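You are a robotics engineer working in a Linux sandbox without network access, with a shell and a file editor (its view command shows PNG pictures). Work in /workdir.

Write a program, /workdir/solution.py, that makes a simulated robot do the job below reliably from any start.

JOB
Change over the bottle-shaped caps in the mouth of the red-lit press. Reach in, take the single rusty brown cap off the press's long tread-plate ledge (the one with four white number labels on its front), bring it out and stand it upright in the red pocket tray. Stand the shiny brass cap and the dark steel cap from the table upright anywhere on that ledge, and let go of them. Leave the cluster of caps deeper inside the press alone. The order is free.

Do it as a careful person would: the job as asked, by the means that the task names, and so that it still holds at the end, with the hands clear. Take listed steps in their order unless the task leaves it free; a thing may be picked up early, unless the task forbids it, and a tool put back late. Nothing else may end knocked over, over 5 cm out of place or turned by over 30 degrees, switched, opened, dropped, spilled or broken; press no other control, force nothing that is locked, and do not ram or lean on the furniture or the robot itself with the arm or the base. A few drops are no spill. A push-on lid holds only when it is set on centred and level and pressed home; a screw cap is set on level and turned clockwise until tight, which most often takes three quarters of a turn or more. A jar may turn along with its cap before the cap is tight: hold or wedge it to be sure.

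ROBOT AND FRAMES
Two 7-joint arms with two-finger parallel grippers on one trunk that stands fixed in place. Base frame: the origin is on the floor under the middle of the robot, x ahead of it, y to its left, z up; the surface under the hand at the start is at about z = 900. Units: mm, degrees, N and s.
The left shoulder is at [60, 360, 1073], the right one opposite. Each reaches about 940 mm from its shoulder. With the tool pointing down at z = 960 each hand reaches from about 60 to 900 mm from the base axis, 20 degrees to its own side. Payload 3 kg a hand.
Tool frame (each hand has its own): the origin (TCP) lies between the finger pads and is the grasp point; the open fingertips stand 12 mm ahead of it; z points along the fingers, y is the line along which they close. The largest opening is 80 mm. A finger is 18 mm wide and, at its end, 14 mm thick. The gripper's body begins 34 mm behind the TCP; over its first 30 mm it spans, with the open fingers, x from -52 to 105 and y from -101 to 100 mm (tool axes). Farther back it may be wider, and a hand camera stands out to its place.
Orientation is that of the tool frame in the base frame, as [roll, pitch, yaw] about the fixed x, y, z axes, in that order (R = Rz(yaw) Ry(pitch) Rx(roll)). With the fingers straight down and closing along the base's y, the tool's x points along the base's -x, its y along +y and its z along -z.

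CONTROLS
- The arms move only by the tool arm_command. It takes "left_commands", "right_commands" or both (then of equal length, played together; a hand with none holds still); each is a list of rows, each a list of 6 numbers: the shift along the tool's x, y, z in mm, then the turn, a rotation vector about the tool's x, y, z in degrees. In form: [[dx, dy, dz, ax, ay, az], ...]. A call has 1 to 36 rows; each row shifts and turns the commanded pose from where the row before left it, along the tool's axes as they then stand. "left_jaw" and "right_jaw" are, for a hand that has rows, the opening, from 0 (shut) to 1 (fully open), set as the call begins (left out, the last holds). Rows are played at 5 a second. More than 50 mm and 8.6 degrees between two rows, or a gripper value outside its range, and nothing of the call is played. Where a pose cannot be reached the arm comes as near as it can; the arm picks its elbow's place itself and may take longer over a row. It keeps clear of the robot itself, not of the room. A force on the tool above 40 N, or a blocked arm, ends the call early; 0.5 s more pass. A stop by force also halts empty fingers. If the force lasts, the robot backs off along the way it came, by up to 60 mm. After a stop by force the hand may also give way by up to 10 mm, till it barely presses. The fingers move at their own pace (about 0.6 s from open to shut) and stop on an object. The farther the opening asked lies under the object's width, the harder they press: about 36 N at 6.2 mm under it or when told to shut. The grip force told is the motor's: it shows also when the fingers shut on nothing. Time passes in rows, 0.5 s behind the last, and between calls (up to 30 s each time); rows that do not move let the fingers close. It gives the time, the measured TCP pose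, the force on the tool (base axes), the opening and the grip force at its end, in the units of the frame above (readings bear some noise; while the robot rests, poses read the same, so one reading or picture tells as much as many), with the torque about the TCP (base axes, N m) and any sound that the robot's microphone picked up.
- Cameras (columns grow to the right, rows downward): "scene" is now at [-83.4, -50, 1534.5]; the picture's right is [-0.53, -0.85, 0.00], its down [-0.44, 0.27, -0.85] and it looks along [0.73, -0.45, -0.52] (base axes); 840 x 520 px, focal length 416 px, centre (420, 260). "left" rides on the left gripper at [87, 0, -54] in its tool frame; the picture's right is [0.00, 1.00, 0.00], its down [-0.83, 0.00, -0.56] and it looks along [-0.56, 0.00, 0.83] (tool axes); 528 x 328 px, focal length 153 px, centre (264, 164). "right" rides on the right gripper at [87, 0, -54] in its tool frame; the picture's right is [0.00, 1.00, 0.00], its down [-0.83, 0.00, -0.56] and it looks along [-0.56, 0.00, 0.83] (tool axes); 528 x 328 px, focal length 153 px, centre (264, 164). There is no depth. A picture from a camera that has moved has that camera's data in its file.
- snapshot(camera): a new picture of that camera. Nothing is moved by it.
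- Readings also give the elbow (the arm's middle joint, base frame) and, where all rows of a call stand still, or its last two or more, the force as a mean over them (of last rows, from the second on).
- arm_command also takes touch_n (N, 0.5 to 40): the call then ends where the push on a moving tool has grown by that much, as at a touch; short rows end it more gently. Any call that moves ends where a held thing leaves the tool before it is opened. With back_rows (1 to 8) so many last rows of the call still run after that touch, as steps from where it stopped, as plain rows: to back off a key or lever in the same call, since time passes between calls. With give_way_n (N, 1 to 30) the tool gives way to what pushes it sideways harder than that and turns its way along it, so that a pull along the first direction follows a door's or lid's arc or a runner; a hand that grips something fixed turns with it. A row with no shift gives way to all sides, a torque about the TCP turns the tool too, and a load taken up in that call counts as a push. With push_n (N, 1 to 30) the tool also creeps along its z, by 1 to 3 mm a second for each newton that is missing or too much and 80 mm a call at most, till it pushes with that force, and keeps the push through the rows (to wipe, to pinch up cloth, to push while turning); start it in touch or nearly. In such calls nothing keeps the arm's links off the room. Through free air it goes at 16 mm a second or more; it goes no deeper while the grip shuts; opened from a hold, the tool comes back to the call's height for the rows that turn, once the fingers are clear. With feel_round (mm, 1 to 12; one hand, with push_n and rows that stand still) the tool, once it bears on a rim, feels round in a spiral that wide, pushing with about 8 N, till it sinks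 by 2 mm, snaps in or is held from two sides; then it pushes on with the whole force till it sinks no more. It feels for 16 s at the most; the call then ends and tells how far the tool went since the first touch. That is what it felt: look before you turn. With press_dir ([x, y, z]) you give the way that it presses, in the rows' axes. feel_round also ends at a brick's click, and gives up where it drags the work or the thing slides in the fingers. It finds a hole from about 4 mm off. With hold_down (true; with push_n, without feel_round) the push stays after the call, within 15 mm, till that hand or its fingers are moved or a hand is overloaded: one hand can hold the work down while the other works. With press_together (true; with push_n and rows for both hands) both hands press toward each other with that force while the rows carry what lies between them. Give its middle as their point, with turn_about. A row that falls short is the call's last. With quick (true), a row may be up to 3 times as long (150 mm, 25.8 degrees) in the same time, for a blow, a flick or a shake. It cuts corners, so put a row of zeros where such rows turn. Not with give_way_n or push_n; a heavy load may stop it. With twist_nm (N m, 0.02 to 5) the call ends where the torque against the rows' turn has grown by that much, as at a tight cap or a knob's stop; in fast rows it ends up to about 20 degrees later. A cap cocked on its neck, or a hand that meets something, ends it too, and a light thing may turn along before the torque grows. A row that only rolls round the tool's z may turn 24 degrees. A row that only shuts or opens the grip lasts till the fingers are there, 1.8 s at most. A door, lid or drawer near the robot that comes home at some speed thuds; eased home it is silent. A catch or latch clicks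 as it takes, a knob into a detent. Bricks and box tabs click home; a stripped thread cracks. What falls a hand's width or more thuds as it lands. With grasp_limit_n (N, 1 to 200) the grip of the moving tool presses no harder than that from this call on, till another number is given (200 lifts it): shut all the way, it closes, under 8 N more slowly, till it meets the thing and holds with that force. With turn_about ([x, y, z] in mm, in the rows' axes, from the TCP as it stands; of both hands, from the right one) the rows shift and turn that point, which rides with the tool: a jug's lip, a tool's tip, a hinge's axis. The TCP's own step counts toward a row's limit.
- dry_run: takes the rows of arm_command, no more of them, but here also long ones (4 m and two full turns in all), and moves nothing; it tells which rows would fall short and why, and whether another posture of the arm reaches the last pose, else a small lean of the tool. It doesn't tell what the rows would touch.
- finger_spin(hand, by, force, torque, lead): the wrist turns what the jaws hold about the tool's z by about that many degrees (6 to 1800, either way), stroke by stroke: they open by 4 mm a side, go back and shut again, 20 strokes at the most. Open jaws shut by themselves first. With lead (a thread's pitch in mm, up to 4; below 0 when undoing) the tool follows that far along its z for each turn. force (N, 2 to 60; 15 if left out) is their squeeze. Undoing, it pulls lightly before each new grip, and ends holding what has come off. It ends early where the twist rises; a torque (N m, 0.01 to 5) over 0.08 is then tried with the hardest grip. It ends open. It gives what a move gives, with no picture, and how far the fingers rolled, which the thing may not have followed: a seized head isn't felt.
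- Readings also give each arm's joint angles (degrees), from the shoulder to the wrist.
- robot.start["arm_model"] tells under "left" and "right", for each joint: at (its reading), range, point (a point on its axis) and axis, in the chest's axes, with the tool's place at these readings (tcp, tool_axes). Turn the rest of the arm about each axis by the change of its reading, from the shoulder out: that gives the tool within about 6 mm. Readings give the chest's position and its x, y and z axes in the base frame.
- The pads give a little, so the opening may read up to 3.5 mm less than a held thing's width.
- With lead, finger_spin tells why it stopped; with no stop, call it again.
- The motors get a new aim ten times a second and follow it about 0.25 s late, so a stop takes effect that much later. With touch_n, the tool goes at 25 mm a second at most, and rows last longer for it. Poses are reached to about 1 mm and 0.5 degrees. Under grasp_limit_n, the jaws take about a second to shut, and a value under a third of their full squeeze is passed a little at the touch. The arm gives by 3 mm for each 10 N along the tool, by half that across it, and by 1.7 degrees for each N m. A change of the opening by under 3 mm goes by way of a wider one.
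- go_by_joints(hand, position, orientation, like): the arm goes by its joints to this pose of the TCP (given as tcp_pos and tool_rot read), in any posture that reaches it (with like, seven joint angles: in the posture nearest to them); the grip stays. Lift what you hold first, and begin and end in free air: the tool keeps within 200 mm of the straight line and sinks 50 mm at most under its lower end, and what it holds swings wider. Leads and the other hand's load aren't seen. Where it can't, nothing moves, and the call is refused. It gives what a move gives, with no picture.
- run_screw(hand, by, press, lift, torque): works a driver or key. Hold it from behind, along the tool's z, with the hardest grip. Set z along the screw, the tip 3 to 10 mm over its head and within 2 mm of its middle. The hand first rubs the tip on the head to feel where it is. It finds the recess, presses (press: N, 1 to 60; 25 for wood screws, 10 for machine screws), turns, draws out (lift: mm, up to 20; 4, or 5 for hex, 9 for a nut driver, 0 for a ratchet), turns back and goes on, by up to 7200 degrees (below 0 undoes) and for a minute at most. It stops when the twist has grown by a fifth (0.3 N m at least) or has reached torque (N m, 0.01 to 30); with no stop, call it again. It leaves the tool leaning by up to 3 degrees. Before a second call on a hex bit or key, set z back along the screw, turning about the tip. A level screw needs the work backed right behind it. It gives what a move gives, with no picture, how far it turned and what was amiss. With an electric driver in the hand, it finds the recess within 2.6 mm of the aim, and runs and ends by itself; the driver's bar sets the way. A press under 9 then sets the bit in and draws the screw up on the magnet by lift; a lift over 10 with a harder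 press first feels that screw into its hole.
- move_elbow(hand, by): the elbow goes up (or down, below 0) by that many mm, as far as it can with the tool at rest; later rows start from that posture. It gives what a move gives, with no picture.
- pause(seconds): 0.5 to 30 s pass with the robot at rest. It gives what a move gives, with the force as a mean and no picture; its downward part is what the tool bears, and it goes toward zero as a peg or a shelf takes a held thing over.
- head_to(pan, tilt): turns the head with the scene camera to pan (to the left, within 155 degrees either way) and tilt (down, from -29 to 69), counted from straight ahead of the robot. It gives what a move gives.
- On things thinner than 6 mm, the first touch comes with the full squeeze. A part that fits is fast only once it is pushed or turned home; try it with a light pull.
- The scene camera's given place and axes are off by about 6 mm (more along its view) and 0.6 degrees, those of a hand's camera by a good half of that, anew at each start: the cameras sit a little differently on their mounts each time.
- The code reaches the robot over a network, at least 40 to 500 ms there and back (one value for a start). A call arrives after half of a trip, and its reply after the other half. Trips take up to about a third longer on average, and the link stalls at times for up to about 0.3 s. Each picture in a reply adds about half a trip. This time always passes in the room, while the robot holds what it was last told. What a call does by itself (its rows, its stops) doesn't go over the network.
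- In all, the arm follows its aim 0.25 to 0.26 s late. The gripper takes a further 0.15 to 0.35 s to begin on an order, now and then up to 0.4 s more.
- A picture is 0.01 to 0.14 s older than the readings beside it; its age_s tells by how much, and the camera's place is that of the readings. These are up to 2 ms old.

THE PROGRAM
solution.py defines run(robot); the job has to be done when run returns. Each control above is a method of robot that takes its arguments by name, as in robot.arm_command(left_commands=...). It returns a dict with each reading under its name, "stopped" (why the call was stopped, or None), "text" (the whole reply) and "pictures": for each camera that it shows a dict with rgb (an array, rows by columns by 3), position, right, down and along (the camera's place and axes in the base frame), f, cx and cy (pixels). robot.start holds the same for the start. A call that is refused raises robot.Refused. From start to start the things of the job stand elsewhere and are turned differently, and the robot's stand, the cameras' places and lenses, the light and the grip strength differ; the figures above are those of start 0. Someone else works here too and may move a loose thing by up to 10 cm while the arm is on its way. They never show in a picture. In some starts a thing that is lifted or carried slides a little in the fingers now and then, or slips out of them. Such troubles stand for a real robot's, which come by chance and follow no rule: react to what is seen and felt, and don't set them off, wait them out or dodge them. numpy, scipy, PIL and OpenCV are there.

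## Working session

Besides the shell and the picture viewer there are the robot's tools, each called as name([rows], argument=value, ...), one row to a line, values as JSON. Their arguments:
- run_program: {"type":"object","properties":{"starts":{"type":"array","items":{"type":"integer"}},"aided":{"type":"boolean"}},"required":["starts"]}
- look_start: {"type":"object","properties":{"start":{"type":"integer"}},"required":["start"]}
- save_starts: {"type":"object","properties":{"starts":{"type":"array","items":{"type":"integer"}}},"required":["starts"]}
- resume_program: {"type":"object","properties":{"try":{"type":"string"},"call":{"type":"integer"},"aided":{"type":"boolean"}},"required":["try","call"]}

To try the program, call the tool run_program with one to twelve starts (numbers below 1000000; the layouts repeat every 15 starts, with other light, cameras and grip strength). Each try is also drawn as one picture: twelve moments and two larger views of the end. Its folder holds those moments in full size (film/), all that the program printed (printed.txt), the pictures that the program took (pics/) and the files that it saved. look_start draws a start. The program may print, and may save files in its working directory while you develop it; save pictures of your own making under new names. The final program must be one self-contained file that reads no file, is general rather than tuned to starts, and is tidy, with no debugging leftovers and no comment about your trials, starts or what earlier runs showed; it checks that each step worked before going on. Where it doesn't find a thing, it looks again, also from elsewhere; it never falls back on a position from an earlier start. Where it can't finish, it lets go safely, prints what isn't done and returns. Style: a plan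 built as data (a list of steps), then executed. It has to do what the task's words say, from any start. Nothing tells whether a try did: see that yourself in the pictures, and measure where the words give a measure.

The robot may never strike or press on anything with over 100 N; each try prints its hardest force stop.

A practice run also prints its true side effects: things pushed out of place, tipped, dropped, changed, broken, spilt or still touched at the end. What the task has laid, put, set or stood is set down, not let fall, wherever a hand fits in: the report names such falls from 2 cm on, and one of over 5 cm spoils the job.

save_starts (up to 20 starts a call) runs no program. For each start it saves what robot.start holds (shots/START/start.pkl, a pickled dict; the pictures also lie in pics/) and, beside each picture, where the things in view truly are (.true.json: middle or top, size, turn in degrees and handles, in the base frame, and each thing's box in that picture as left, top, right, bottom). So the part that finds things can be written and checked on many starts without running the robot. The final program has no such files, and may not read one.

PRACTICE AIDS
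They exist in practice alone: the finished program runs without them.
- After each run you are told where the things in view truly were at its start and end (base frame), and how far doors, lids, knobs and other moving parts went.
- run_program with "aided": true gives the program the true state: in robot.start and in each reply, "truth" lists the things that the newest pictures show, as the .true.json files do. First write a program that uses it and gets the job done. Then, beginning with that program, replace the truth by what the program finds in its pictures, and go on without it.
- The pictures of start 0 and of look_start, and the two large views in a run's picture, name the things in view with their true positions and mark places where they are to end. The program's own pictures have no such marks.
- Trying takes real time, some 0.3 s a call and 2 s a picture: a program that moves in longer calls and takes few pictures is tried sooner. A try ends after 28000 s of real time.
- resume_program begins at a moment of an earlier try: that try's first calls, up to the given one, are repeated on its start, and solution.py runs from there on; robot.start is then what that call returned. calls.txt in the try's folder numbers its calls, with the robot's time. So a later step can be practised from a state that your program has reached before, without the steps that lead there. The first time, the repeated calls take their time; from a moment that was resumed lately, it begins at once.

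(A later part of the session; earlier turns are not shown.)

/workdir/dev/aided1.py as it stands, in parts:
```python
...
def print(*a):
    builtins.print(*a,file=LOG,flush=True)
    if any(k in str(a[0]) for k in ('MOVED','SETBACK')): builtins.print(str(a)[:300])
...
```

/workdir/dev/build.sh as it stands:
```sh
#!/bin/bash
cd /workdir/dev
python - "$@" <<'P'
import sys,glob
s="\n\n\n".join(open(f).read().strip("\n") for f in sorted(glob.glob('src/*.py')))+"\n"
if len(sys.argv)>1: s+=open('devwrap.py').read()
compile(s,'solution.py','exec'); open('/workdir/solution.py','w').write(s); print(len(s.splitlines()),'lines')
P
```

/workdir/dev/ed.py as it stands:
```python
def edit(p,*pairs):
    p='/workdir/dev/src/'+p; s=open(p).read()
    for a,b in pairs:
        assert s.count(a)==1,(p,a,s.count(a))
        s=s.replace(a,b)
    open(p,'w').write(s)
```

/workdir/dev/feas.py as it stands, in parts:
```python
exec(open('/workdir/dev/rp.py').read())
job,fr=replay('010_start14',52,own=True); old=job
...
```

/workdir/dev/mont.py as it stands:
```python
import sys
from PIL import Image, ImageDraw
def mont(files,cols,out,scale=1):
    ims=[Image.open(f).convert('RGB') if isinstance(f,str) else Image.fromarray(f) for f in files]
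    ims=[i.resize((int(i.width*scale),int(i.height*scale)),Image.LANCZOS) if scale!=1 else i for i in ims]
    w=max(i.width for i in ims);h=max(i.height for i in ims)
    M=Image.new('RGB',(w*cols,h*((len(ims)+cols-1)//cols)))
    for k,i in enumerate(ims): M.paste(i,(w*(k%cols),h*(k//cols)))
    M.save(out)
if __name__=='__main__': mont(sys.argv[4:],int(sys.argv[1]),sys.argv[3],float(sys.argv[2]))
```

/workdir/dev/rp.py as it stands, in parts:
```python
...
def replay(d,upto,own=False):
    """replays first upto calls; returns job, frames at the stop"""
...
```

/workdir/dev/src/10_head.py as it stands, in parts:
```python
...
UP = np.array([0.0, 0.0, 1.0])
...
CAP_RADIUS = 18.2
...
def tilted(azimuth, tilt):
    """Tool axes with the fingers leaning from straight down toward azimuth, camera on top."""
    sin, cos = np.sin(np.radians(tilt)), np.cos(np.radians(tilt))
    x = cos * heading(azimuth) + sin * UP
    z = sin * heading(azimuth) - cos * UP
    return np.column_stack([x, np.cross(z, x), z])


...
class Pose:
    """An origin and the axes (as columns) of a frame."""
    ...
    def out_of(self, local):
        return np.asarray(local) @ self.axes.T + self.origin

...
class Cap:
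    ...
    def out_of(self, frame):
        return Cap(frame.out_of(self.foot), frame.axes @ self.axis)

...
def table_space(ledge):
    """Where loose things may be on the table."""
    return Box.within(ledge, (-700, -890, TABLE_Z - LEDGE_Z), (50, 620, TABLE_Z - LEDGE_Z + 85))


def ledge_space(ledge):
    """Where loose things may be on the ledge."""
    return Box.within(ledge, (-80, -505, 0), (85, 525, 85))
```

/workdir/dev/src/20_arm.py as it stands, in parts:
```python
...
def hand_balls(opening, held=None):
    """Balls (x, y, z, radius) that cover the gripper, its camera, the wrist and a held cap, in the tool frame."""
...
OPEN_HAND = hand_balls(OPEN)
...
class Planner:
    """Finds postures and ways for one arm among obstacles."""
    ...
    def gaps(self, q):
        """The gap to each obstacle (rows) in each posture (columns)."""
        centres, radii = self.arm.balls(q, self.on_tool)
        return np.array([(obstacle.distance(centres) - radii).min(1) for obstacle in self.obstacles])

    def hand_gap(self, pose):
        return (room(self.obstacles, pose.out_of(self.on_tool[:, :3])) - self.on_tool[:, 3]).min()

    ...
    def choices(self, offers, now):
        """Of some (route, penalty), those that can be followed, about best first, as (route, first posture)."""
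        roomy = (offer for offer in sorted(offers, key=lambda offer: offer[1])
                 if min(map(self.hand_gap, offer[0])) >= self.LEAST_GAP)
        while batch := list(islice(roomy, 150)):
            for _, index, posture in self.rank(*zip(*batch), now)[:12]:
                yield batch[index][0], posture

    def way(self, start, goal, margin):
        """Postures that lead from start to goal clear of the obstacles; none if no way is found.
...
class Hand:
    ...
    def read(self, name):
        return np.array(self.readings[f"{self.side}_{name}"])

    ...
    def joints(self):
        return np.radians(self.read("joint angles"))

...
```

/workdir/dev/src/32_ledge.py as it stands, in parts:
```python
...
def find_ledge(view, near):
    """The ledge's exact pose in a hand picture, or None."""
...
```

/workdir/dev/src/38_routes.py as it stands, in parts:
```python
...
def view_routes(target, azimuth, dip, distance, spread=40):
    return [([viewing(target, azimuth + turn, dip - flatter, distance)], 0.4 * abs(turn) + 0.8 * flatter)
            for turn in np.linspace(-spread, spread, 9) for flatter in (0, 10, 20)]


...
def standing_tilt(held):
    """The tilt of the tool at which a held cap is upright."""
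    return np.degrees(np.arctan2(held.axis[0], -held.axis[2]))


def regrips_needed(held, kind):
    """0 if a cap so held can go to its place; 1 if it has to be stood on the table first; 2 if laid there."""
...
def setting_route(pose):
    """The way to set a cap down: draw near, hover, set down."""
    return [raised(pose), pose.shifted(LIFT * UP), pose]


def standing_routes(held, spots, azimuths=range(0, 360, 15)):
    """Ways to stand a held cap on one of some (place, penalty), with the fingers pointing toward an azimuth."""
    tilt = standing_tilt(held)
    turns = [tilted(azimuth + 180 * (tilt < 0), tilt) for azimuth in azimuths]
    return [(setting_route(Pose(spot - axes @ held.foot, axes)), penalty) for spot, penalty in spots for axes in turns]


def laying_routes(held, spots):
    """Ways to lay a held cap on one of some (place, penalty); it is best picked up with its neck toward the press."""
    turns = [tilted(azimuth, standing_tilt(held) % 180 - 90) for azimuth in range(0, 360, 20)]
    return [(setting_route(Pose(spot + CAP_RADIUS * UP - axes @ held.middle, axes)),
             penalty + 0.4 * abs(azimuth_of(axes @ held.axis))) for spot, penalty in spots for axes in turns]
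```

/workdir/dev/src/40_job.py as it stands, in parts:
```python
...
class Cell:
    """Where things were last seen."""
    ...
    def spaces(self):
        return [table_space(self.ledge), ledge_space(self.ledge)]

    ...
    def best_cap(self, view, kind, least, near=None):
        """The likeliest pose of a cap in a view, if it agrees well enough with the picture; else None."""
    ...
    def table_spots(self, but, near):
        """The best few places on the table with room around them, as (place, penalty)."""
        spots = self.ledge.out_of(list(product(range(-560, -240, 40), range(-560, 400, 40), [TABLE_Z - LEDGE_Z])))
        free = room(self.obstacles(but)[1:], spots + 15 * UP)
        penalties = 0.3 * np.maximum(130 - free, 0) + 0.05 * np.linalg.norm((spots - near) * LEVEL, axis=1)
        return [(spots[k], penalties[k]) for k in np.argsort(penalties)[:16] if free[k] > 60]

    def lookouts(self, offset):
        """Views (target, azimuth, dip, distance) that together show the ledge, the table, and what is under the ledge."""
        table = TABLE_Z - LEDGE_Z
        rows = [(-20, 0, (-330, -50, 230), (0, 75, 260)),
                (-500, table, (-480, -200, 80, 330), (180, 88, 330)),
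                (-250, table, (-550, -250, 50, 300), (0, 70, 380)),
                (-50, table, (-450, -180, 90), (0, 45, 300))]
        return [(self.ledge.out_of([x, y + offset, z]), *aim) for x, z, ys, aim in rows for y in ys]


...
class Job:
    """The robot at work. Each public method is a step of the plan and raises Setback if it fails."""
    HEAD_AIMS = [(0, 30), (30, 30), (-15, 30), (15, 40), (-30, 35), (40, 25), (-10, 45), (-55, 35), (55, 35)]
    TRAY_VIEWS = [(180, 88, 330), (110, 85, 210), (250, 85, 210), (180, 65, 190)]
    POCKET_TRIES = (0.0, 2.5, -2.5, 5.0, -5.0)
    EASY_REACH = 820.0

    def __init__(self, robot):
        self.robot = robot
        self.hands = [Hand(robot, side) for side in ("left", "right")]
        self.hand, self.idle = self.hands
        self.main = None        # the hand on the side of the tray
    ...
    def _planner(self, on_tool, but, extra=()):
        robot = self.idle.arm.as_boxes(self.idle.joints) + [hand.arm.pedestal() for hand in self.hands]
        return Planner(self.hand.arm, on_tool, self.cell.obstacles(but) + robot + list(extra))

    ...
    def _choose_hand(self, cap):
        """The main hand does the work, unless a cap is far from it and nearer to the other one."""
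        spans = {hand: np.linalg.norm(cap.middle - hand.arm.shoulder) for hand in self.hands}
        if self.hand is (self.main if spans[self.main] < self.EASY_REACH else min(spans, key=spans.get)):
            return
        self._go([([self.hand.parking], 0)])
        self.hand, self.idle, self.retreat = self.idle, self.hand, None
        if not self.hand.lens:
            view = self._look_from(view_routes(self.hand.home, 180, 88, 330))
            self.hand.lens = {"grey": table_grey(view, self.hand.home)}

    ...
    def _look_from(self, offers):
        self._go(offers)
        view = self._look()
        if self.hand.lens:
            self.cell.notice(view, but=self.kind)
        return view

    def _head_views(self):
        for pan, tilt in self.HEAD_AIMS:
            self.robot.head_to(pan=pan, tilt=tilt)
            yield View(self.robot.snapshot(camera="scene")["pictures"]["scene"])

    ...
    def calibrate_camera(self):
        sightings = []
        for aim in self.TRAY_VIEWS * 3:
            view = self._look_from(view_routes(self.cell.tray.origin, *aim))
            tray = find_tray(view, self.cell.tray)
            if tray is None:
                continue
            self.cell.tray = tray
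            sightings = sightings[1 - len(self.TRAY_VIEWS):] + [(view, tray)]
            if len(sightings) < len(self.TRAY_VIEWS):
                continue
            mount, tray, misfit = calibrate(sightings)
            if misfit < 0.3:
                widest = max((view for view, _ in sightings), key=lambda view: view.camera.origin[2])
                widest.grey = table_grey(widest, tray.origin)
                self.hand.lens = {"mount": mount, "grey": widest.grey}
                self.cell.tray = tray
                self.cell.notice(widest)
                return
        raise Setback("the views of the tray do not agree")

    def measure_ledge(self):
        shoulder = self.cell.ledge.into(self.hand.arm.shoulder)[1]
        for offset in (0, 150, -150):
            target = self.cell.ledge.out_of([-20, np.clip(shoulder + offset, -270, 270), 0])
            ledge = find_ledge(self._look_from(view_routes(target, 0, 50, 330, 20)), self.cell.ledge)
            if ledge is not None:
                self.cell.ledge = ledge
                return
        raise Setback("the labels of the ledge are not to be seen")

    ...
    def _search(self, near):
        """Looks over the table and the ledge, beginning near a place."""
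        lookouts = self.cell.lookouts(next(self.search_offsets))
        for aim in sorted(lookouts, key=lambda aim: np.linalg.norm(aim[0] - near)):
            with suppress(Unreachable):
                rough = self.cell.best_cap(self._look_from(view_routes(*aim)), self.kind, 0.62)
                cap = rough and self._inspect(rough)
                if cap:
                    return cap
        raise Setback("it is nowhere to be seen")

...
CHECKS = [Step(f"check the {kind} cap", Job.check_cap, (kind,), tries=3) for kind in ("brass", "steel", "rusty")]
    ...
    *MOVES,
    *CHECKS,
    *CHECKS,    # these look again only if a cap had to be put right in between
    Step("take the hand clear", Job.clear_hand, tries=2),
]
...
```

```bash
cd /workdir/dev; cat src/30_view.py src/34_caps.py
```

```text
# ---------------------------------------------------------------- pictures

class View:
    """A picture, its camera, and what of it the gripper hides.

    mount is the camera's error on its mount: a shift and a turn in the camera's own axes.
    grey is the colour in which the camera shows the table.
    """

    def __init__(self, picture, opening=None, mount=np.zeros(6), grey=np.full(3, 110.0)):
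        self.grey = grey
        self.rgb = np.asarray(picture["rgb"], np.float32)[..., :3]
        axes = np.column_stack([picture["right"], picture["down"], picture["along"]])
        self.nominal = Pose(np.array(picture["position"], float), Rotation.from_matrix(axes).as_matrix())
        self.focal = picture["f"]
        self.centre = np.array([picture["cx"], picture["cy"]]) - 0.5
        self.remount(mount)
        self.clear = np.ones(self.rgb.shape[:2], np.float32)
        self.murky = self.glow = np.zeros_like(self.clear)
        if opening is not None:
            self.hide_gripper(opening)

    def remount(self, mount):
        self.mount = np.array(mount)
        turn = Rotation.from_rotvec(mount[3:], degrees=True).as_matrix()
        self.camera = Pose(self.nominal.out_of(mount[:3]), self.nominal.axes @ turn)

    def hide_gripper(self, opening):
        tool = Pose(self.nominal.out_of(HAND_CAMERA.into(np.zeros(3))), self.nominal.axes @ HAND_CAMERA.axes.T)
        margin = 1.0 if self.mount.any() else 4.0
        for side in (-1, 1):
            for sections in zip(FINGER, FINGER[1:]):
                self.hide(tool.out_of([(x * (wide + margin), side * (opening / 2 + y), z)
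                                       for z, inner, outer, wide in sections
                                       for x in (-1, 1) for y in (inner - margin, outer + margin)]))
        palm_edge = self.project(tool.out_of([31 + margin, 0, -40]))[1]
        self.clear[int(palm_edge):] = 0

    def hide(self, points):
        cv2.fillConvexPoly(self.clear, cv2.convexHull(np.round(self.project(points)).astype(np.int32)), 0)

    def mark_press(self, ledge):
        """Marks the table in the press's red glow, and the murky inside of the press, which has the colours of caps."""
        pixels = np.moveaxis(np.indices(self.clear.shape)[::-1], 0, -1)
        level = LEDGE_Z if self.camera.origin[2] > LEDGE_Z else TABLE_Z
        self.murky = np.float32(ledge.into(self.on_level(pixels, level))[..., 0] > LEDGE_HALF[0] + 4)
        self.glow = np.float32(ledge.into(self.on_level(pixels, TABLE_Z))[..., 0] > -GLOW_REACH)

    def project(self, points):
        """Pixels of points; those behind the camera land far outside the picture."""
        local = self.camera.into(points)
        depth = local[..., 2:]
        return np.where(depth > 1, self.centre + self.focal * local[..., :2] / np.maximum(depth, 1), -1e4)

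    def rays(self, pixels):
        flat = (np.asarray(pixels, float) - self.centre) / self.focal
        return np.concatenate([flat, np.ones_like(flat[..., :1])], -1) @ self.camera.axes.T

    def on_level(self, pixels, z):
        rays = self.rays(pixels)
        return self.camera.origin + rays * (z - self.camera.origin[2]) / np.minimum(rays[..., 2:], -1e-3)

    def shows(self, points):
        return sample(self.clear, self.project(points)) > 0.99


def sample(image, pixels):
    """The image's values at fractional pixels; zero outside it."""
    coordinates = np.moveaxis(pixels[..., ::-1], -1, 0)
    if image.ndim == 2:
        return map_coordinates(image, coordinates, order=1, prefilter=False)
    return np.stack([sample(layer, pixels) for layer in np.moveaxis(image, -1, 0)], -1)


def blur(image, sigma):
    return cv2.GaussianBlur(image, (0, 0), sigma)


def ramp(values, zero, one):
    return np.clip((values - zero) / (one - zero), 0, 1)


def level_grid(middle, reach, step, z):
    """Points of a level square, indexed by x and y."""
    ticks = np.arange(-reach, reach + step / 2, step)
    x, y = np.meshgrid(middle[0] + ticks, middle[1] + ticks, indexing="ij")
    return np.stack([x, y, np.full_like(x, z)], -1)


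def rectangle(middle, half, z, spacing, inset):
    """Points along the sides of a level rectangle, with the sides' directions."""
    points, directions = [], []
    for along, across in ((0, 1), (1, 0)):
        run = half[along] - inset
        for side in (-1, 1):
            for offset in np.linspace(-run, run, int(2 * run / spacing) + 1):
                point = np.array([*middle, z], float)
                point[along] += offset
                point[across] += side * half[across]
                points.append(point)
                directions.append(np.eye(3)[along])
    return np.array(points), np.array(directions)


def trace_lines(view, response, points, directions, reach):
    """Where a response peaks across model lines: the pixels, the lines' normals, and which were found."""
    pixels = view.project(points)
    along = unit(view.project(points + directions) - pixels + 1e-9)
    normals = along[:, ::-1] * [1, -1]
    offsets = np.arange(-reach, reach + 0.01, 0.25)
    probes = pixels[:, None] + normals[:, None] * offsets[:, None]
    values = np.mean([response(probes + slide * along[:, None], normals[:, None]) for slide in (-1, 0, 1)], 0)
    best = np.argmax(values, 1)
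    weights = np.maximum(values - 0.5 * values.max(1, keepdims=True), 0)
    weights *= np.abs(offsets - offsets[best][:, None]) < 1.6
    centres = weights @ offsets / (weights.sum(1) + 1e-9)
    found = (best > 0) & (best < len(offsets) - 1) & (values.max(1) > 0.04) & (sample(view.clear, probes).min(1) > 0.99)
    return pixels + normals * centres[:, None], normals, found


def robust_fit(residuals, start, spread, noise=0.3):
    """Least squares that ignores stray residuals; spread is how far each value may be expected from zero."""
    values = np.array(start, float)
    for width in (8, 5, 3, 2, 2):
        now = residuals(values) / noise
        slopes = np.column_stack([(residuals(values + 0.01 * e) / noise - now) / 0.01 for e in np.eye(len(values))])
        weighted = slopes / (1 + (now[:, None] / width) ** 2)
        values -= np.linalg.solve(weighted.T @ slopes + np.diag(spread ** -2.0), weighted.T @ now + values / spread ** 2)
    return values


def line_errors(view, frame, traced):
    points, pixels, normals = traced
    return ((view.project(frame.out_of(points)) - pixels) * normals).sum(1)


def nudged(pose, change):
    return Pose(pose.origin + [change[0], change[1], 0], about_z(change[2]) @ pose.axes)


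def refit(view, frame, traced):
    """A level frame, shifted and turned so that its lines fall on the traced ones."""
    spread = np.array([9.0, 9.0, 5.0])
    return nudged(frame, robust_fit(lambda v: line_errors(view, nudged(frame, v), traced), np.zeros(3), spread))


# -------------------------------------------------------------------- tray

TRAY_RIMS = [np.vstack(part) for part in zip(*[rectangle(pocket, POCKET_HALF, POCKET_RIM, 4, 4) for pocket in POCKETS])]
MOUNT_SPREAD = np.array([4.0, 4.0, 6.0, 0.6, 0.6, 0.6])


def redness(view):
    """1 on the tray's red, 0 on the grey table."""
    red, green, blue = np.moveaxis(blur(view.rgb, 0.8) + 4, -1, 0)
    return ramp(np.log(red / np.maximum(green, blue)), 0.3, 0.55)


def spot_tray(view):
    """The rough place of the red tray in a picture from afar, or None."""
    grid = level_grid((400, 0), 1000, 5, TABLE_Z + 15)[120:270]
    pixels = view.project(grid)
    red = (sample(redness(view) * view.clear, pixels) > 0.5).astype(np.uint8)
    red = cv2.morphologyEx(red, cv2.MORPH_OPEN, np.ones((5, 5), np.uint8))
    count, labels, stats, _ = cv2.connectedComponentsWithStats(red)
    detail = sample(np.abs(blur(view.rgb[..., 0], 0.7) - blur(view.rgb[..., 0], 2.5)) / (view.rgb[..., 0] + 20), pixels)
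    blobs = [labels == k for k in range(1, count) if 350 < stats[k, cv2.CC_STAT_AREA] < 2200]
    blobs = [blob for blob in blobs if detail[blob].mean() > 0.04]
    if not blobs:
        return None
    middle = grid[max(blobs, key=np.sum)].mean(0)
    return Pose.level(middle[0], middle[1], TABLE_Z, 0)


def match_tray(view, near):
    """The tray's pose to a few mm, from the pattern of its rims within reach of a place, or None."""
    step, size = 2.0, 70
    grid = level_grid(near.origin, 290, step, TABLE_Z + POCKET_RIM)
    pixels = view.project(grid)
    red, clear = sample(redness(view), pixels), sample(view.clear, pixels) > 0.99
    bright = np.log(sample(view.rgb[..., 0], pixels) + 8)
    ridges = np.clip(blur(bright, 0.7) - blur(bright, 2.0), -0.15, 0.15) * red * clear
    paint = (red - 0.5) * clear
    patch = level_grid((0, 0), size * step, step, 0)
    best = (-np.inf, None)
    for yaw in np.arange(-90, 90, 3.0):
        local = np.abs(patch @ about_z(yaw))[..., :2]
        off_rim = np.min([np.abs(np.abs(local - pocket).max(-1) - POCKET_HALF[0]) for pocket in POCKETS], 0)
        rims = np.exp(-(off_rim / 2.5) ** 2)
        inside = (local < TRAY_BODY_HALF).all(-1)
        score = (cv2.matchTemplate(np.float32(ridges), np.float32(rims / rims.sum() / 0.15), cv2.TM_CCORR)
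                 + cv2.matchTemplate(np.float32(paint), np.float32(inside / inside.sum()), cv2.TM_CCORR))
        row, column = np.unravel_index(np.argmax(score), score.shape)
        if score[row, column] > best[0]:
            best = (score[row, column], Pose.level(*grid[row + size, column + size, :2], TABLE_Z, yaw))
    return best[1] if best[0] > 0.2 else None


def trace_rims(view, tray, reach):
    bright = np.log(blur(view.rgb @ np.float32([0.6, 0.3, 0.1]), 0.5) + 8)

    def ridge(pixels, normals):
        flanks = sample(bright, pixels + 2 * normals) + sample(bright, pixels - 2 * normals)
        return sample(bright, pixels) - flanks / 2

    points, directions = TRAY_RIMS
    pixels, normals, found = trace_lines(view, ridge, tray.out_of(points), directions @ tray.axes.T, reach)
    return points[found], pixels[found], normals[found]


def find_tray(view, near):
    """The tray's exact pose in a hand picture, or None."""
    tray = match_tray(view, near)
    if tray is None:
        return None
    for reach in (4, 2.5):
        traced = trace_rims(view, tray, reach)
        tray = refit(view, tray, traced)
    tolerance = 0.7 if view.mount.any() else 2.0
    return tray if np.sum(np.abs(line_errors(view, tray, traced)) < tolerance) > 60 else None


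def calibrate(sightings):
    """From (view, tray) pairs seen from different sides: the camera's mount error, the tray, and the misfit in pixels."""
    for view, _ in sightings:
        view.remount(np.zeros(6))
    traces = [(view, trace_rims(view, tray, 4)) for view, tray in sightings]
    tray, values = sightings[-1][1], np.zeros(9)

    def errors(trial):
        moved = nudged(tray, trial[6:])
        for view, _ in traces:
            view.remount(trial[:6])
        return np.concatenate([line_errors(view, moved, traced) for view, traced in traces])

    for (view, traced), (_, seen) in zip(traces, sightings):
        if abs(seen.yaw - tray.yaw) > 90:
            traced[0][:, :2] *= -1
    for _ in range(2):
        values = robust_fit(errors, values, np.r_[MOUNT_SPREAD, 20, 20, 5])
        errors(values)
        traces = [(view, trace_rims(view, nudged(tray, values[6:]), 2.5)) for view, _ in traces]
    tray = nudged(tray, values[6:])
    return values[:6], tray, max(np.median(np.abs(line_errors(view, tray, traced))) for view, traced in traces)


def table_grey(view, near):
    """The colour in which a camera shows the bare table."""
    points = level_grid(near, 200, 8, TABLE_Z)
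    colours = sample(view.rgb, view.project(points[view.shows(points)]))
    return np.median(colours[np.ptp(np.log(colours + 4), axis=1) < 0.27], 0)


# -------------------------------------------------------------------- caps

CAP_PROFILE = np.array([(0, 18.2), (50, 18.2), (54, 17), (58, 14.5), (61, 11), (62.5, 9), (64, 9), (64.5, 7), (78, 7)]).T
CAP_PARTS = [(4.0, 63.0), (62.0, 78.0)]
# How far inside the outlines of body and neck their colour ends; the steel cap's neck is bare, bright metal.
COLOUR_INSETS = {"rusty": (0.0, 0.0), "brass": (0.5, 0.5), "steel": (1.5, -1.0)}
BORE_RADIUS = 2.6
NECK_RADIUS = 7.0
RESTING_BONUS = 0.04    # a cap that stands or lies flat is likelier than one that leans on something

# The ways in which a cap's pose may be varied in a fit: shifts and turns, by columns.
SLIDES = np.eye(6)[:, :2]
SLIDES_AND_SWIVELS = np.eye(6)[:, [0, 1, 5]]
MOVES_FREELY = np.eye(6)


def tints(view):
    """Red over green, green over blue, and brightness, as logarithms and against the table's grey."""
    red, green, blue = np.moveaxis(np.log((blur(view.rgb, 0.7) + 4) / (view.grey + 4)), -1, 0)
    return red - green, green - blue, green


def cap_colour(view, kind, height):
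    """For each pixel, from 0 to 1, how much it has that cap's colour in the light at a height."""
    red, yellow, bright = tints(view)
    on_ledge = height > LEDGE_Z - 50
    glow = 0.0 if on_ledge else view.glow
    if kind == "rusty":
        return (ramp(yellow - 0.08 * red, 0.11, 0.19) * ramp(red - yellow, -0.08, 0.0)
                * ramp(red - 0.6 * glow, 1.1, 0.9) * ramp(yellow, 0.8, 0.7) * ramp(bright - 0.5 * red, -0.2, -0.4))
    if kind == "brass":
        return ramp(yellow - 0.3 * red, 0.22, 0.42) * ramp(yellow - 0.4 * red, 1.3, 1.1) * ramp(red, -0.15, -0.05)
    dark_or_olive = np.maximum(ramp(bright, -0.15, -0.35), ramp(yellow - np.abs(red), 0.09, 0.15) * (bright < 0.5))
    return (ramp(yellow - 0.1 * red, 0.11, 0.19) * ramp(yellow, 0.45, 0.38)
            * ramp(red, -0.22, -0.12) * ramp(red - 0.9 * (glow + on_ledge), 0.4, 0.2) * dark_or_olive)


def varied(cap, twist):
    return Cap.around(cap.middle + twist[:3], Rotation.from_rotvec(twist[3:], degrees=True).apply(cap.axis))


class Patch:
    """Rays of a view through a square around a place, and how much of a cap's colour each one meets."""

    def __init__(self, view, kind, middle, reach=66.0, step=3.0):
        self.view, self.eye, self.bare_neck = view, view.camera.origin, kind == "steel"
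        self.insets = np.array(COLOUR_INSETS[kind])[:, None]
        ahead = unit(middle - self.eye)
        right = unit(np.cross(view.camera.axes[:, 1], ahead))
        points = middle + level_grid((0, 0), reach, step, 0)[..., :2] @ [right, np.cross(ahead, right)]
        colour = sample(cap_colour(view, kind, middle[2]), view.project(points))
        if not self.bare_neck:
            colour = cv2.morphologyEx(colour, cv2.MORPH_CLOSE, cv2.getStructuringElement(cv2.MORPH_ELLIPSE, (5, 5)))
        shown = view.shows(points)
        self.rays, self.colour = unit(points[shown] - self.eye), colour[shown]
        self.trust = 1 - 0.75 * sample(view.murky, view.project(points[shown]))

    def outlines(self, cap, softness):
        """How much each ray lies within the outlines of the body and of the neck."""
        eye = self.eye - cap.foot
        ranges = (self.rays @ (cap.middle - self.eye))[:, None] + np.linspace(-42, 42, 29)
        height = eye @ cap.axis + ranges * (self.rays @ cap.axis)[:, None]
        radial = np.sqrt(np.abs(eye @ eye + ranges * (ranges + 2 * (self.rays @ eye)[:, None]) - height ** 2))
        beside = radial - np.interp(height, *CAP_PROFILE)
        gaps = [np.maximum(beside, np.maximum(low - height, height - high)).min(1) for low, high in CAP_PARTS]
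        return 0.5 - 0.5 * np.tanh((np.array(gaps) + self.insets) / softness)

    def expected(self, cap, softness):
        """The colour that each ray would meet on this cap."""
        body, neck = self.outlines(cap, softness)
        if not self.bare_neck:
            return np.maximum(body, neck)
        return body * (1 - neck) if (self.eye - cap.top) @ cap.axis > 0 else body

    def errors(self, cap, softness):
        """Colour that is missing within the cap's outline, and (below zero) colour that is found outside it."""
        errors = self.expected(cap, softness) - self.colour
        return np.where(errors > 0, errors, errors * self.trust)

    def agreement(self, cap):
        """1 where the cap's outline holds all of the colour and nothing else."""
        expected = self.expected(cap, 1.0)
        both = np.minimum(expected, self.colour)
        return 2 * both.sum() / ((expected + both + self.trust * (self.colour - both)).sum() + 5)

    def merit(self, cap):
        """The agreement, and a bonus if a bare neck stands out from what is beside it: that tells neck from foot."""
        across = np.outer((-4, -2, 0, 2, 4, -12, 12), unit(np.cross(cap.axis, cap.middle - self.eye)))
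        points = cap.foot + np.outer(range(66, 77, 2), cap.axis)[:, None] + across
        colours = np.log(sample(self.view.rgb, self.view.project(points)) + 4)
        contrast = np.abs(colours[:, :5, None] - colours[:, None, 5:]).max(-1).min(-1).mean(-1)
        in_sight = self.view.shows(points).all(1) * np.sqrt(1 - (cap.axis @ unit(cap.middle - self.eye)) ** 2)
        return self.agreement(cap) + 0.3 * np.mean(np.minimum(contrast, 0.6) * in_sight) * self.bare_neck


def fit_cap(patches, cap, freedoms, softnesses=(8, 6, 4, 3, 2, 1.5, 1.5)):
    """The cap's pose that best explains the patches, and the poorest agreement among them."""
    def errors(trial, softness):
        return np.concatenate([patch.errors(trial, softness) for patch in patches])

    for softness in softnesses:
        now = errors(cap, softness)
        slopes = np.column_stack([(errors(varied(cap, 0.3 * way), softness) - now) / 0.3 for way in freedoms.T])
        weighted = slopes * np.where(now > 0, 0.5, 1.0)[:, None]
        change = np.linalg.solve(weighted.T @ slopes + 2e-3 * np.eye(freedoms.shape[1]), weighted.T @ now)
        cap = varied(cap, -freedoms @ change)
    return cap, min(patch.agreement(cap) for patch in patches)


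def blobs(colour):
    """The middle pixels and areas of the spots of a colour."""
    count, _, stats, middles = cv2.connectedComponentsWithStats(np.uint8(blur(colour, 1.5) > 0.5))
    return [(middles[k], stats[k, cv2.CC_STAT_AREA]) for k in range(1, count)]


def resting_caps(view, kind, level, space):
    """The caps that may stand or lie at a level, inside a space, as (cap, agreement)."""
    found, colour = [], cap_colour(view, kind, level)
    for pixel, area in blobs(colour * view.clear * (1 - view.murky)):
        middle = view.on_level(pixel, level + 25)
        local = view.camera.into(middle)
        size = area * local[2] ** 3 / np.linalg.norm(local) / view.focal ** 2
        if space.distance(middle) > 0 or not 200 < size < 4500:
            continue
        patches = [Patch(view, kind, middle, step=4.0)]
        found.append(fit_cap(patches, Cap(view.on_level(pixel, level + 34) - 34 * UP, UP), SLIDES))
        lying = view.on_level(pixel, level + CAP_RADIUS)
        guess = max((Cap(lying - 32 * heading(yaw), heading(yaw)) for yaw in range(0, 360, 20)), key=patches[0].agreement)
        found += [fit_cap(patches, start, SLIDES_AND_SWIVELS) for start in (guess, Cap(guess.top, -guess.axis))]
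    return found


def cap_from_views(views, kind, near):
    """The pose, however it leans, of a cap that was seen from several sides, and the agreement."""
    patches = [Patch(view, kind, near.middle, step=2.5) for view in views]

    def fitted(middle, axis, freedoms, bonus=0.0):
        cap, agreement = fit_cap(patches, Cap.around(middle, axis), freedoms)
        return bonus + np.mean([patch.merit(cap) for patch in patches]), cap, agreement

    axes = [near.axis, -near.axis] + [unit(heading(yaw) + 0.3 * UP) for yaw in range(0, 360, 90)]
    free = max((fitted(near.middle, axis, MOVES_FREELY) for axis in axes), key=itemgetter(0))
    flat = heading(azimuth_of(free[1].axis))
    floor = free[1].middle * LEVEL + UP * (LEDGE_Z if near.middle[2] > LEDGE_Z else TABLE_Z)
    resting = [fitted(floor + CAP_RADIUS * UP, way * flat, SLIDES_AND_SWIVELS, RESTING_BONUS) for way in (1, -1)]
    resting.append(fitted(floor + CAP_HEIGHT / 2 * UP, UP, SLIDES, RESTING_BONUS))
    return max(resting + [free], key=itemgetter(0))[1:]


def find_top(view, cap, sideways, lengthways=0.0):
    """The middle of a cap's top face, seen from close above, by the rims of its bore and neck; or None.

    It is looked for within so many mm of where cap has it, across and along the line of sight.
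    """
    bright = np.log(blur(view.rgb.mean(-1), 0.5) + 8)
    top = cap.top
    sight = unit(top - view.camera.origin)
    across = unit(np.cross(cap.axis, view.camera.axes[:, 1]))
    face = np.array([across, np.cross(cap.axis, across)])
    spokes = np.array([heading(angle)[:2] for angle in range(0, 360, 15)]) @ face

    def step_at(tops, radius):
        inner, outer = (sample(bright, view.project(tops[:, None] + spokes * (radius + d))) for d in (-0.45, 0.45))
        return np.tanh((outer - inner) / 0.25)

    for reach, depth, step in ((sideways, lengthways, 0.5), (0.6, 0.0, 0.1)):
        flat = level_grid((0, 0), reach, step, 0)[..., :2].reshape(-1, 2) @ face
        tops = np.vstack([top + flat + sight * d for d in np.arange(0, depth + 1, 5.0)])
        bore, rim = step_at(tops, BORE_RADIUS).mean(1), np.abs(step_at(tops, NECK_RADIUS)).mean(1)
        best = np.argmax(bore + rim)
        top = tops[best]
    if bore[best] < 0.6 or rim[best] < 0.4:
        return None
    sight = top - view.camera.origin
    return top - sight * ((top - cap.top) @ cap.axis) / (sight @ cap.axis)


def held_cap(view, kind, tool, before):
    """Where a cap sits in the fingers, given where it sat before (both in the tool frame); or None."""
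    cap = before.out_of(tool)
    top = find_top(view, cap, 4)
    if top is not None and abs((top - cap.top) @ np.cross(tool.axes[:, 1], cap.axis)) < 1.8:
        return cap.shifted(top - cap.top).into(tool)
    top = find_top(view, cap, 16, 20)
    if top is None:
        return None
    patch = Patch(view, kind, cap.foot + 50 * cap.axis, 40, 1.5)
    sight = unit(top - view.camera.origin)
    axes = Rotation.from_rotvec(np.outer(np.arange(-39, 40, 3), tool.axes[:, 1]), degrees=True).apply(cap.axis)
    slid = [Cap(top + sight * depth - axis * CAP_HEIGHT, axis) for depth in range(-4, 29, 2) for axis in axes]
    return max(slid, key=patch.agreement).into(tool)


class Clutter:
    """The green things on the table (a sponge, another tray), mapped as an obstacle."""
    REACH, STEP = 900.0, 6.0

    def __init__(self, middle):
        self.grid = level_grid(middle, self.REACH, self.STEP, TABLE_Z + 20)
        self.taken = np.zeros(self.grid.shape[:2], np.uint8)
        self.nearest = np.full(self.taken.shape, self.REACH)

    def update(self, view):
        red, yellow, bright = tints(view)
        green = (red < -0.2) & (yellow > 0.12) & (bright < 0.25)
        bare = (np.abs(red) < 0.1) & (np.abs(yellow) < 0.08)
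        seen = view.shows(self.grid) & (unit(view.camera.origin - self.grid)[..., 2] > 0.55)
        for colour, taken in ((bare, 0), (green, 1)):
            cells = np.uint8(sample(np.float32(colour), view.project(self.grid)) > 0.5)
            self.taken[seen & (cv2.morphologyEx(cells, cv2.MORPH_OPEN, np.ones((3, 3))) > 0)] = taken
        if self.taken.any():
            self.nearest = distance_transform_edt(1 - self.taken) * self.STEP

    def distance(self, points):
        cells = np.clip((points - self.grid[0, 0])[..., :2] / self.STEP, 0, len(self.grid) - 1)
        beside, above = sample(self.nearest, cells[..., ::-1]), points[..., 2] - TABLE_Z - TRAY_HEIGHT
        return np.where(beside > 0, np.hypot(beside, np.maximum(above, 0)), above)
```

```bash
cd /workdir/dev; cat off.py; sed -n 55,72p ../runs/018_start121/log.txt; sed -n 184,200p ../runs/018_start121/log.txt; cat ../runs/018_start121/printed.txt
```

```text
import sys,pickle,glob,numpy as np,time,os
sys.path.insert(0,'/workdir/dev')
from mont import mont
from PIL import Image
for f in sorted(glob.glob('/workdir/dev/src/*.py')): exec(compile(open(f).read(),f,'exec'))
np.set_printoptions(suppress=True,linewidth=200,precision=2)
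NAMES={'rusty':'rusty cap','brass':'brass master cap','steel':'stock steel cap'}
def loadrun(d): return pickle.load(open(d+'/log.pkl','rb'))
def side(e): return list(e['pictures'])[0]
def mkview(e,mount=np.zeros(6),grey=np.full(3,110.)):
    c=side(e); return View(e['pictures'][c],None if c=='scene' else e['readings'][c+'_grip_width'],mount if c!='scene' else np.zeros(6),grey)
def toolpose(e):
    c=side(e); return Pose(np.array(e['readings'][c+'_tcp_pos']),Rotation.from_euler('xyz',e['readings'][c+'_tool_rot'],degrees=True).as_matrix())
def truetray(truth,near=None):
    T=[Pose.level(*t['centre'][:2],900,(t['yaw']+180)%180-90) for t in truth if t['name']=='pocket tray']
    if not T: return None
    return T[0] if near is None else min(T,key=lambda t:np.linalg.norm(t.origin-near.origin))
def trueledge(truth):
    return [Pose.level(*t['top'],t['yaw']+90) for t in truth if t['name']=='tread plate ledge'][0]
PROFILE=np.array([(0,18.2),(12,18.2),(25,18.2),(38,18.2),(50,18.2),(54,17),(58,14.5),(61,11),(63,9),(64,7),(78,7)],float)
def truecaps(e):
    out={}
    for t in e['truth']:
        for k,n in NAMES.items():
            if t['name']==n and not (t['centre'][0]>1000 and t['centre'][2]<1100): out[k]=t
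    return out
def silh(v,cap,grow=0,hmax=99,hmin=-1):
    m=np.zeros(v.rgb.shape[:2],np.uint8)
    a=unit(np.cross(cap.axis,[0.3,0.9,0.1])); b=np.cross(cap.axis,a); t=np.linspace(0,2*np.pi,32)[:,None]
    R=[v.project(cap.foot+cap.axis*h+(r+grow)*(a*np.cos(t)+b*np.sin(t))) for h,r in PROFILE if hmin<=h<=hmax]
    for p,q in zip(R,R[1:]):
        P=np.vstack([p,q])
        if P.min()>-3000: cv2.fillConvexPoly(m,cv2.convexHull(np.round(P*16).astype(np.int32)),1,shift=4)
    return m>0
MOUNTS=pickle.load(open('/workdir/dev/mounts.pkl','rb')); WHITES=pickle.load(open('/workdir/dev/whites.pkl','rb'))
55 240.0 snapshot _look<_look_from<_inspect<_search<_locate<move_cap   
56 244.6 go_by_joints swing<_go<_go_to_grasp<_pick<move_cap [775.7, -490.5, 972.9] 79.5 
57 245.8 pause rest<_look<_pick<move_cap [775.8, -489.9, 973.3] 79.5 
58 245.8 snapshot _look<_pick<move_cap   
59 248.0 arm_command set_jaw<_close_on_lying<_pick<move_cap [775.8, -489.9, 973.3] 61.8 
60 250.9 arm_command glide<_close_on_lying<_pick<move_cap [864.0, -574.5, 951.6] 61.8 
61 254.5 arm_command creep<_close_on_lying<_pick<move_cap [894.4, -604.9, 942.9] 61.8 
62 256.7 arm_command set_jaw<grip<_close_on_lying<_pick<move_cap [894.3, -605.4, 943.4] 36.8 
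63 258.0 arm_command glide<_pick<move_cap [894.1, -604.2, 955.4] 36.8 
64 260.8 arm_command glide<_pick<move_cap [775.0, -490.0, 973.2] 36.4 
65 261.9 pause rest<_look<_check_hold<_pick<move_cap [775.2, -490.2, 973.6] 36.4 
66 261.9 snapshot _look<_check_hold<_pick<move_cap   
67 273.7 arm_command creep<let_go [776.3, -491.0, 930.0] 36.4 stopped in row 22 (right hand): the force on the tool changed by as much as was asked; the commanded pose now lies on the row's line, as far along as the tool got
68 275.9 arm_command set_jaw<_release<let_go [776.6, -491.1, 930.3] 79.9 
69 278.1 arm_command glide<_release<let_go [713.6, -432.0, 989.4] 79.9 
70 280.2 arm_command glide<recover<let_go [776.7, -487.9, 975.2] 79.9 
71 281.8 arm_command set_jaw<recover<let_go [776.7, -487.9, 975.2] 79.9 
72 285.9 go_by_joints swing<_go<_go_to_grasp<_pick<move_cap [569.7, -317.9, 1085.4] 79.9 
184 486.6 snapshot _look<_pick<move_cap<check_cap   
185 488.7 arm_command set_jaw<_close_on_lying<_pick<move_cap<check_cap [690.2, 163.2, 1029.5] 53.8 
186 490.7 arm_command glide<_close_on_lying<_pick<move_cap<check_cap [691.9, 164.8, 964.7] 53.8 
187 494.5 arm_command creep<_close_on_lying<_pick<move_cap<check_cap [690.8, 164.6, 917.7] 53.8 
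188 496.6 arm_command set_jaw<grip<_close_on_lying<_pick<move_cap<check_cap [690.7, 164.2, 917.8] 36.6 
189 498.2 arm_command glide<_pick<move_cap<check_cap [690.2, 164.5, 960.3] 36.6 
190 500.2 arm_command glide<_pick<move_cap<check_cap [688.3, 164.8, 1060.1] 36.6 
191 501.4 pause rest<_look<_check_hold<_pick<move_cap<check_cap [280.1, -449.9, 1440.7] 79.8 
192 501.4 snapshot _look<_check_hold<_pick<move_cap<check_cap   
193 512.6 arm_command creep<let_go [691.3, 162.5, 934.3] 33.3 stopped in row 29 (left hand): the force on the tool changed by as much as was asked; the commanded pose now lies on the row's line, as far along as the tool got
194 514.8 arm_command set_jaw<_release<let_go [691.4, 163.3, 934.2] 79.7 
195 517.0 arm_command glide<_release<let_go [691.3, 164.9, 1042.2] 79.7 
196 518.3 arm_command glide<recover<let_go [689.5, 161.9, 1029.6] 79.7 
197 519.9 arm_command set_jaw<recover<let_go [689.5, 161.9, 1029.6] 79.7 
198 522.5 go_by_joints swing<_go<_choose_hand<check_cap [280.2, 450.2, 1440.3] 79.7 
199 525.3 go_by_joints swing<_go<_look_from<check_cap [394.5, -365.0, 1038.3] 79.8 
200 526.4 pause rest<_look<_look_from<check_cap [394.5, -365.1, 1038.3] 79.8 
calibrate the hand's camera on the tray: stopped (right hand): the force on the tool passed its limit at 40 N (the readings are from after the stop); the commanded pose is now the measured one
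stand the steel cap on the ledge: the arm finds no way there
stand the steel cap on the ledge: the arm finds no way there
stand the steel cap on the ledge: the arm finds no way there
stand the steel cap on the ledge: the arm finds no way there
stand the steel cap on the ledge: the arm finds no way there
check the steel cap: the fingers are empty
check the steel cap: the fingers are empty
check the steel cap: the arm finds no way there
check the steel cap: the arm finds no way there
check the steel cap: the arm finds no way there
Not done: the brass cap is not known to stand on the ledge
cpu 69 clock 655.8
```

```bash
cd /workdir/dev; cat > t40.py <<'E'
exec(open('/workdir/dev/rp.py').read())
import sys
for upto in (66,192):
    job,fr=replay('018_start121',upto,own=True)
    m=sys.modules['sol']
    print('---',upto,list(fr))
    print('held',job.held,'regrips',m.regrips_needed(job.held,job.kind),'tilt',m.standing_tilt(job.held), job.hand.side, np.degrees(job.hand.joints))
    spots=job.cell.table_spots(job.kind,(job.hand.home+job.main.home)/2)
    print('spots',len(spots),[ (s.round(),round(p)) for s,p in spots[:3]])
    planner=job._planner(m.hand_balls(80),job.kind)
    trav=job._planner(m.hand_balls(80,job.held),job.kind,job.cell.spaces())
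    print('start gaps',trav.gaps(job.hand.joints[None]).ravel().round())
    for name,offers in (('stand',m.standing_routes(job.held,spots)),('lay',m.laying_routes(job.held,spots))):
        ch=list(islice(planner.choices(offers,job.hand.joints),24))
        print(name,len(offers),'hand gaps',np.round(sorted([min(map(planner.hand_gap,o[0])) for o in offers])[-3:],1),'choices',len(ch))
        for r,q in ch[:3]:
            print('  way',len(trav.way(job.hand.joints,q,15)), r[0].origin)
E
python t40.py 2>&1 | grep -v "^stand the\|^check\|^calib"
```

```text
--- 66 ['replay', 'run', 'carry_out', 'let_go', 'creep', 'play', 'call']
held Cap(foot=array([-17.18,  -0.  , -19.75]), axis=array([0.49, 0.  , 0.87])) regrips 2 tilt 150.42644012833554 right [ -24.9   28.6   20.2  105.6 -105.8   38.6  -58.8]
spots 16 [(array([346., -50., 900.]), 16), (array([346., -10., 900.]), 18), (array([386., -10., 900.]), 19)]
start gaps [ 47.  42.  82.  97. 780. 128. 163. 208. 782. 900. 201. 188. 110. 397.  71. 475. 167.  66. 271. 167. 803. 779. 800. 815. 799. 781. 775. 780. 796. 876. 744. 727. 722. 670. 151. -38.  80.]
stand 384 hand gaps [-70.2 -70.2 -70.2] choices 0
lay 288 hand gaps [1.3 1.3 1.3] choices 0
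--- 192 ['replay', 'run', 'carry_out', 'let_go', 'creep', 'play', 'call']
held Cap(foot=array([26.54,  0.  , -0.5 ]), axis=array([-1.,  0.,  0.])) regrips 2 tilt -90.19847715047156 left [ 19.   19.7  -1.9  93.7   0.4  66.5 -54.6]
spots 16 [(array([426.,  30., 900.]), 1), (array([386., -10., 900.]), 2), (array([386.,  30., 900.]), 3)]
start gaps [ 138.   33.   34.  659.  241.  159.  194.  239.  175.  245.  783.  817.  753. 1005.  379.   94.  459.  163.  474.  600.  637.  572.  604.  627.  600.  591.  595.  607.  617.  580.  692.  563.  487.
  156.  545.   53.   30.]
stand 384 hand gaps [-48.7 -48.7 -48.7] choices 0
lay 288 hand gaps [2.8 2.8 2.8] choices 0
```

```bash
cd /workdir/dev; cat > /tmp/e.py <<'E'
exec(open('/workdir/dev/ed.py').read())
edit('38_routes.py',
("""    turns = [tilted(azimuth, standing_tilt(held) % 180 - 90) for azimuth in range(0, 360, 20)]
    return [(setting_route(Pose(spot + CAP_RADIUS * UP - axes @ held.middle, axes)),
""","""    turns = [tilted(azimuth, standing_tilt(held) % 180 - 90) for azimuth in range(0, 360, 20)]
    just_above = (CAP_RADIUS + 10) * UP     # the rest of the way is gone by touch
    return [(setting_route(Pose(spot + just_above - axes @ held.middle, axes)),
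"""))
edit('40_job.py',
("(-50, table, (-450, -180, 90), (0, 45, 300))]","(-50, table, (-450, -180, 90), (0, 45, 315))]"),
("(180, 65, 190)]","(180, 65, 228)]"),
("""            view = self._look_from(view_routes(self.hand.home, 180, 88, 330))
""","""            view = self._survey(self.hand.home, 180, 88, 330)
"""),
("""    def _head_views(self):
""","""    def _survey(self, *aim):
        \"\"\"Looks at a place, with the hand outside the spaces where unseen things may stand.\"\"\"
        spaces = Planner(self.hand.arm, OPEN_HAND, self.cell.spaces())
        return self._look_from([offer for offer in view_routes(*aim) if spaces.hand_gap(offer[0][0]) > 0])

    def _head_views(self):
"""),
("view = self._look_from(view_routes(self.cell.tray.origin, *aim))","view = self._survey(self.cell.tray.origin, *aim)"),
("ledge = find_ledge(self._look_from(view_routes(target, 0, 50, 330, 20)), self.cell.ledge)","ledge = find_ledge(self._survey(target, 0, 50, 330, 20), self.cell.ledge)"),
("rough = self.cell.best_cap(self._look_from(view_routes(*aim)), self.kind, 0.62)","rough = self.cell.best_cap(self._survey(*aim), self.kind, 0.62)"),
("""    *CHECKS,
    *CHECKS,    # these look again only if a cap had to be put right in between
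""","""    *CHECKS * 3,    # the later rounds look again only if a cap had to be put right in between
"""))
E
python /tmp/e.py; cat > t41.py <<'E'
exec(open('/workdir/dev/rp.py').read())
job,fr=replay('018_start121',66,own=True)
c=job.cell
L=Pose(c.ledge.origin,c.ledge.axes)
sp=[table_space(L),ledge_space(L)]
P=Planner(None,OPEN_HAND,sp)
for aim in [(c.tray.origin,*a) for a in Job.TRAY_VIEWS]+[(L.out_of([-20,-200,0]),0,50,330,20)]+Cell.lookouts(c,0):
    o=view_routes(*aim); print(aim[0].round(),aim[1:],sum(P.hand_gap(x[0][0])>0 for x in o),len(o),round(P.hand_gap(o[12][0][0])))
E
python t41.py | grep -v "^stand the\|^check\|^calib"; ./build.sh dev
```

```text
[ 315. -386.  900.] (180, 88, 330) 27 27 145
[ 315. -386.  900.] (110, 85, 210) 18 27 22
[ 315. -386.  900.] (250, 85, 210) 18 27 22
[ 315. -386.  900.] (180, 65, 228) 9 27 7
[ 885. -251. 1166.] (0, 50, 330, 20) 27 27 144
[ 885. -381. 1166.] (0, 75, 260) 27 27 68
[ 886. -101. 1166.] (0, 75, 260) 27 27 68
[ 886.  179. 1166.] (0, 75, 260) 27 27 68
[ 405. -530.  900.] (180, 88, 330) 27 27 145
[ 405. -250.  900.] (180, 88, 330) 27 27 145
[406.  30. 900.] (180, 88, 330) 27 27 145
[406. 280. 900.] (180, 88, 330) 27 27 145
[ 655. -601.  900.] (0, 70, 380) 27 27 160
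[ 655. -301.  900.] (0, 70, 380) 27 27 160
[656.  -1. 900.] (0, 70, 380) 27 27 160
[656. 249. 900.] (0, 70, 380) 27 27 160
[ 855. -501.  900.] (0, 45, 315) 9 27 7
[ 855. -231.  900.] (0, 45, 315) 9 27 7
[856.  39. 900.] (0, 45, 315) 9 27 7
1756 lines
```

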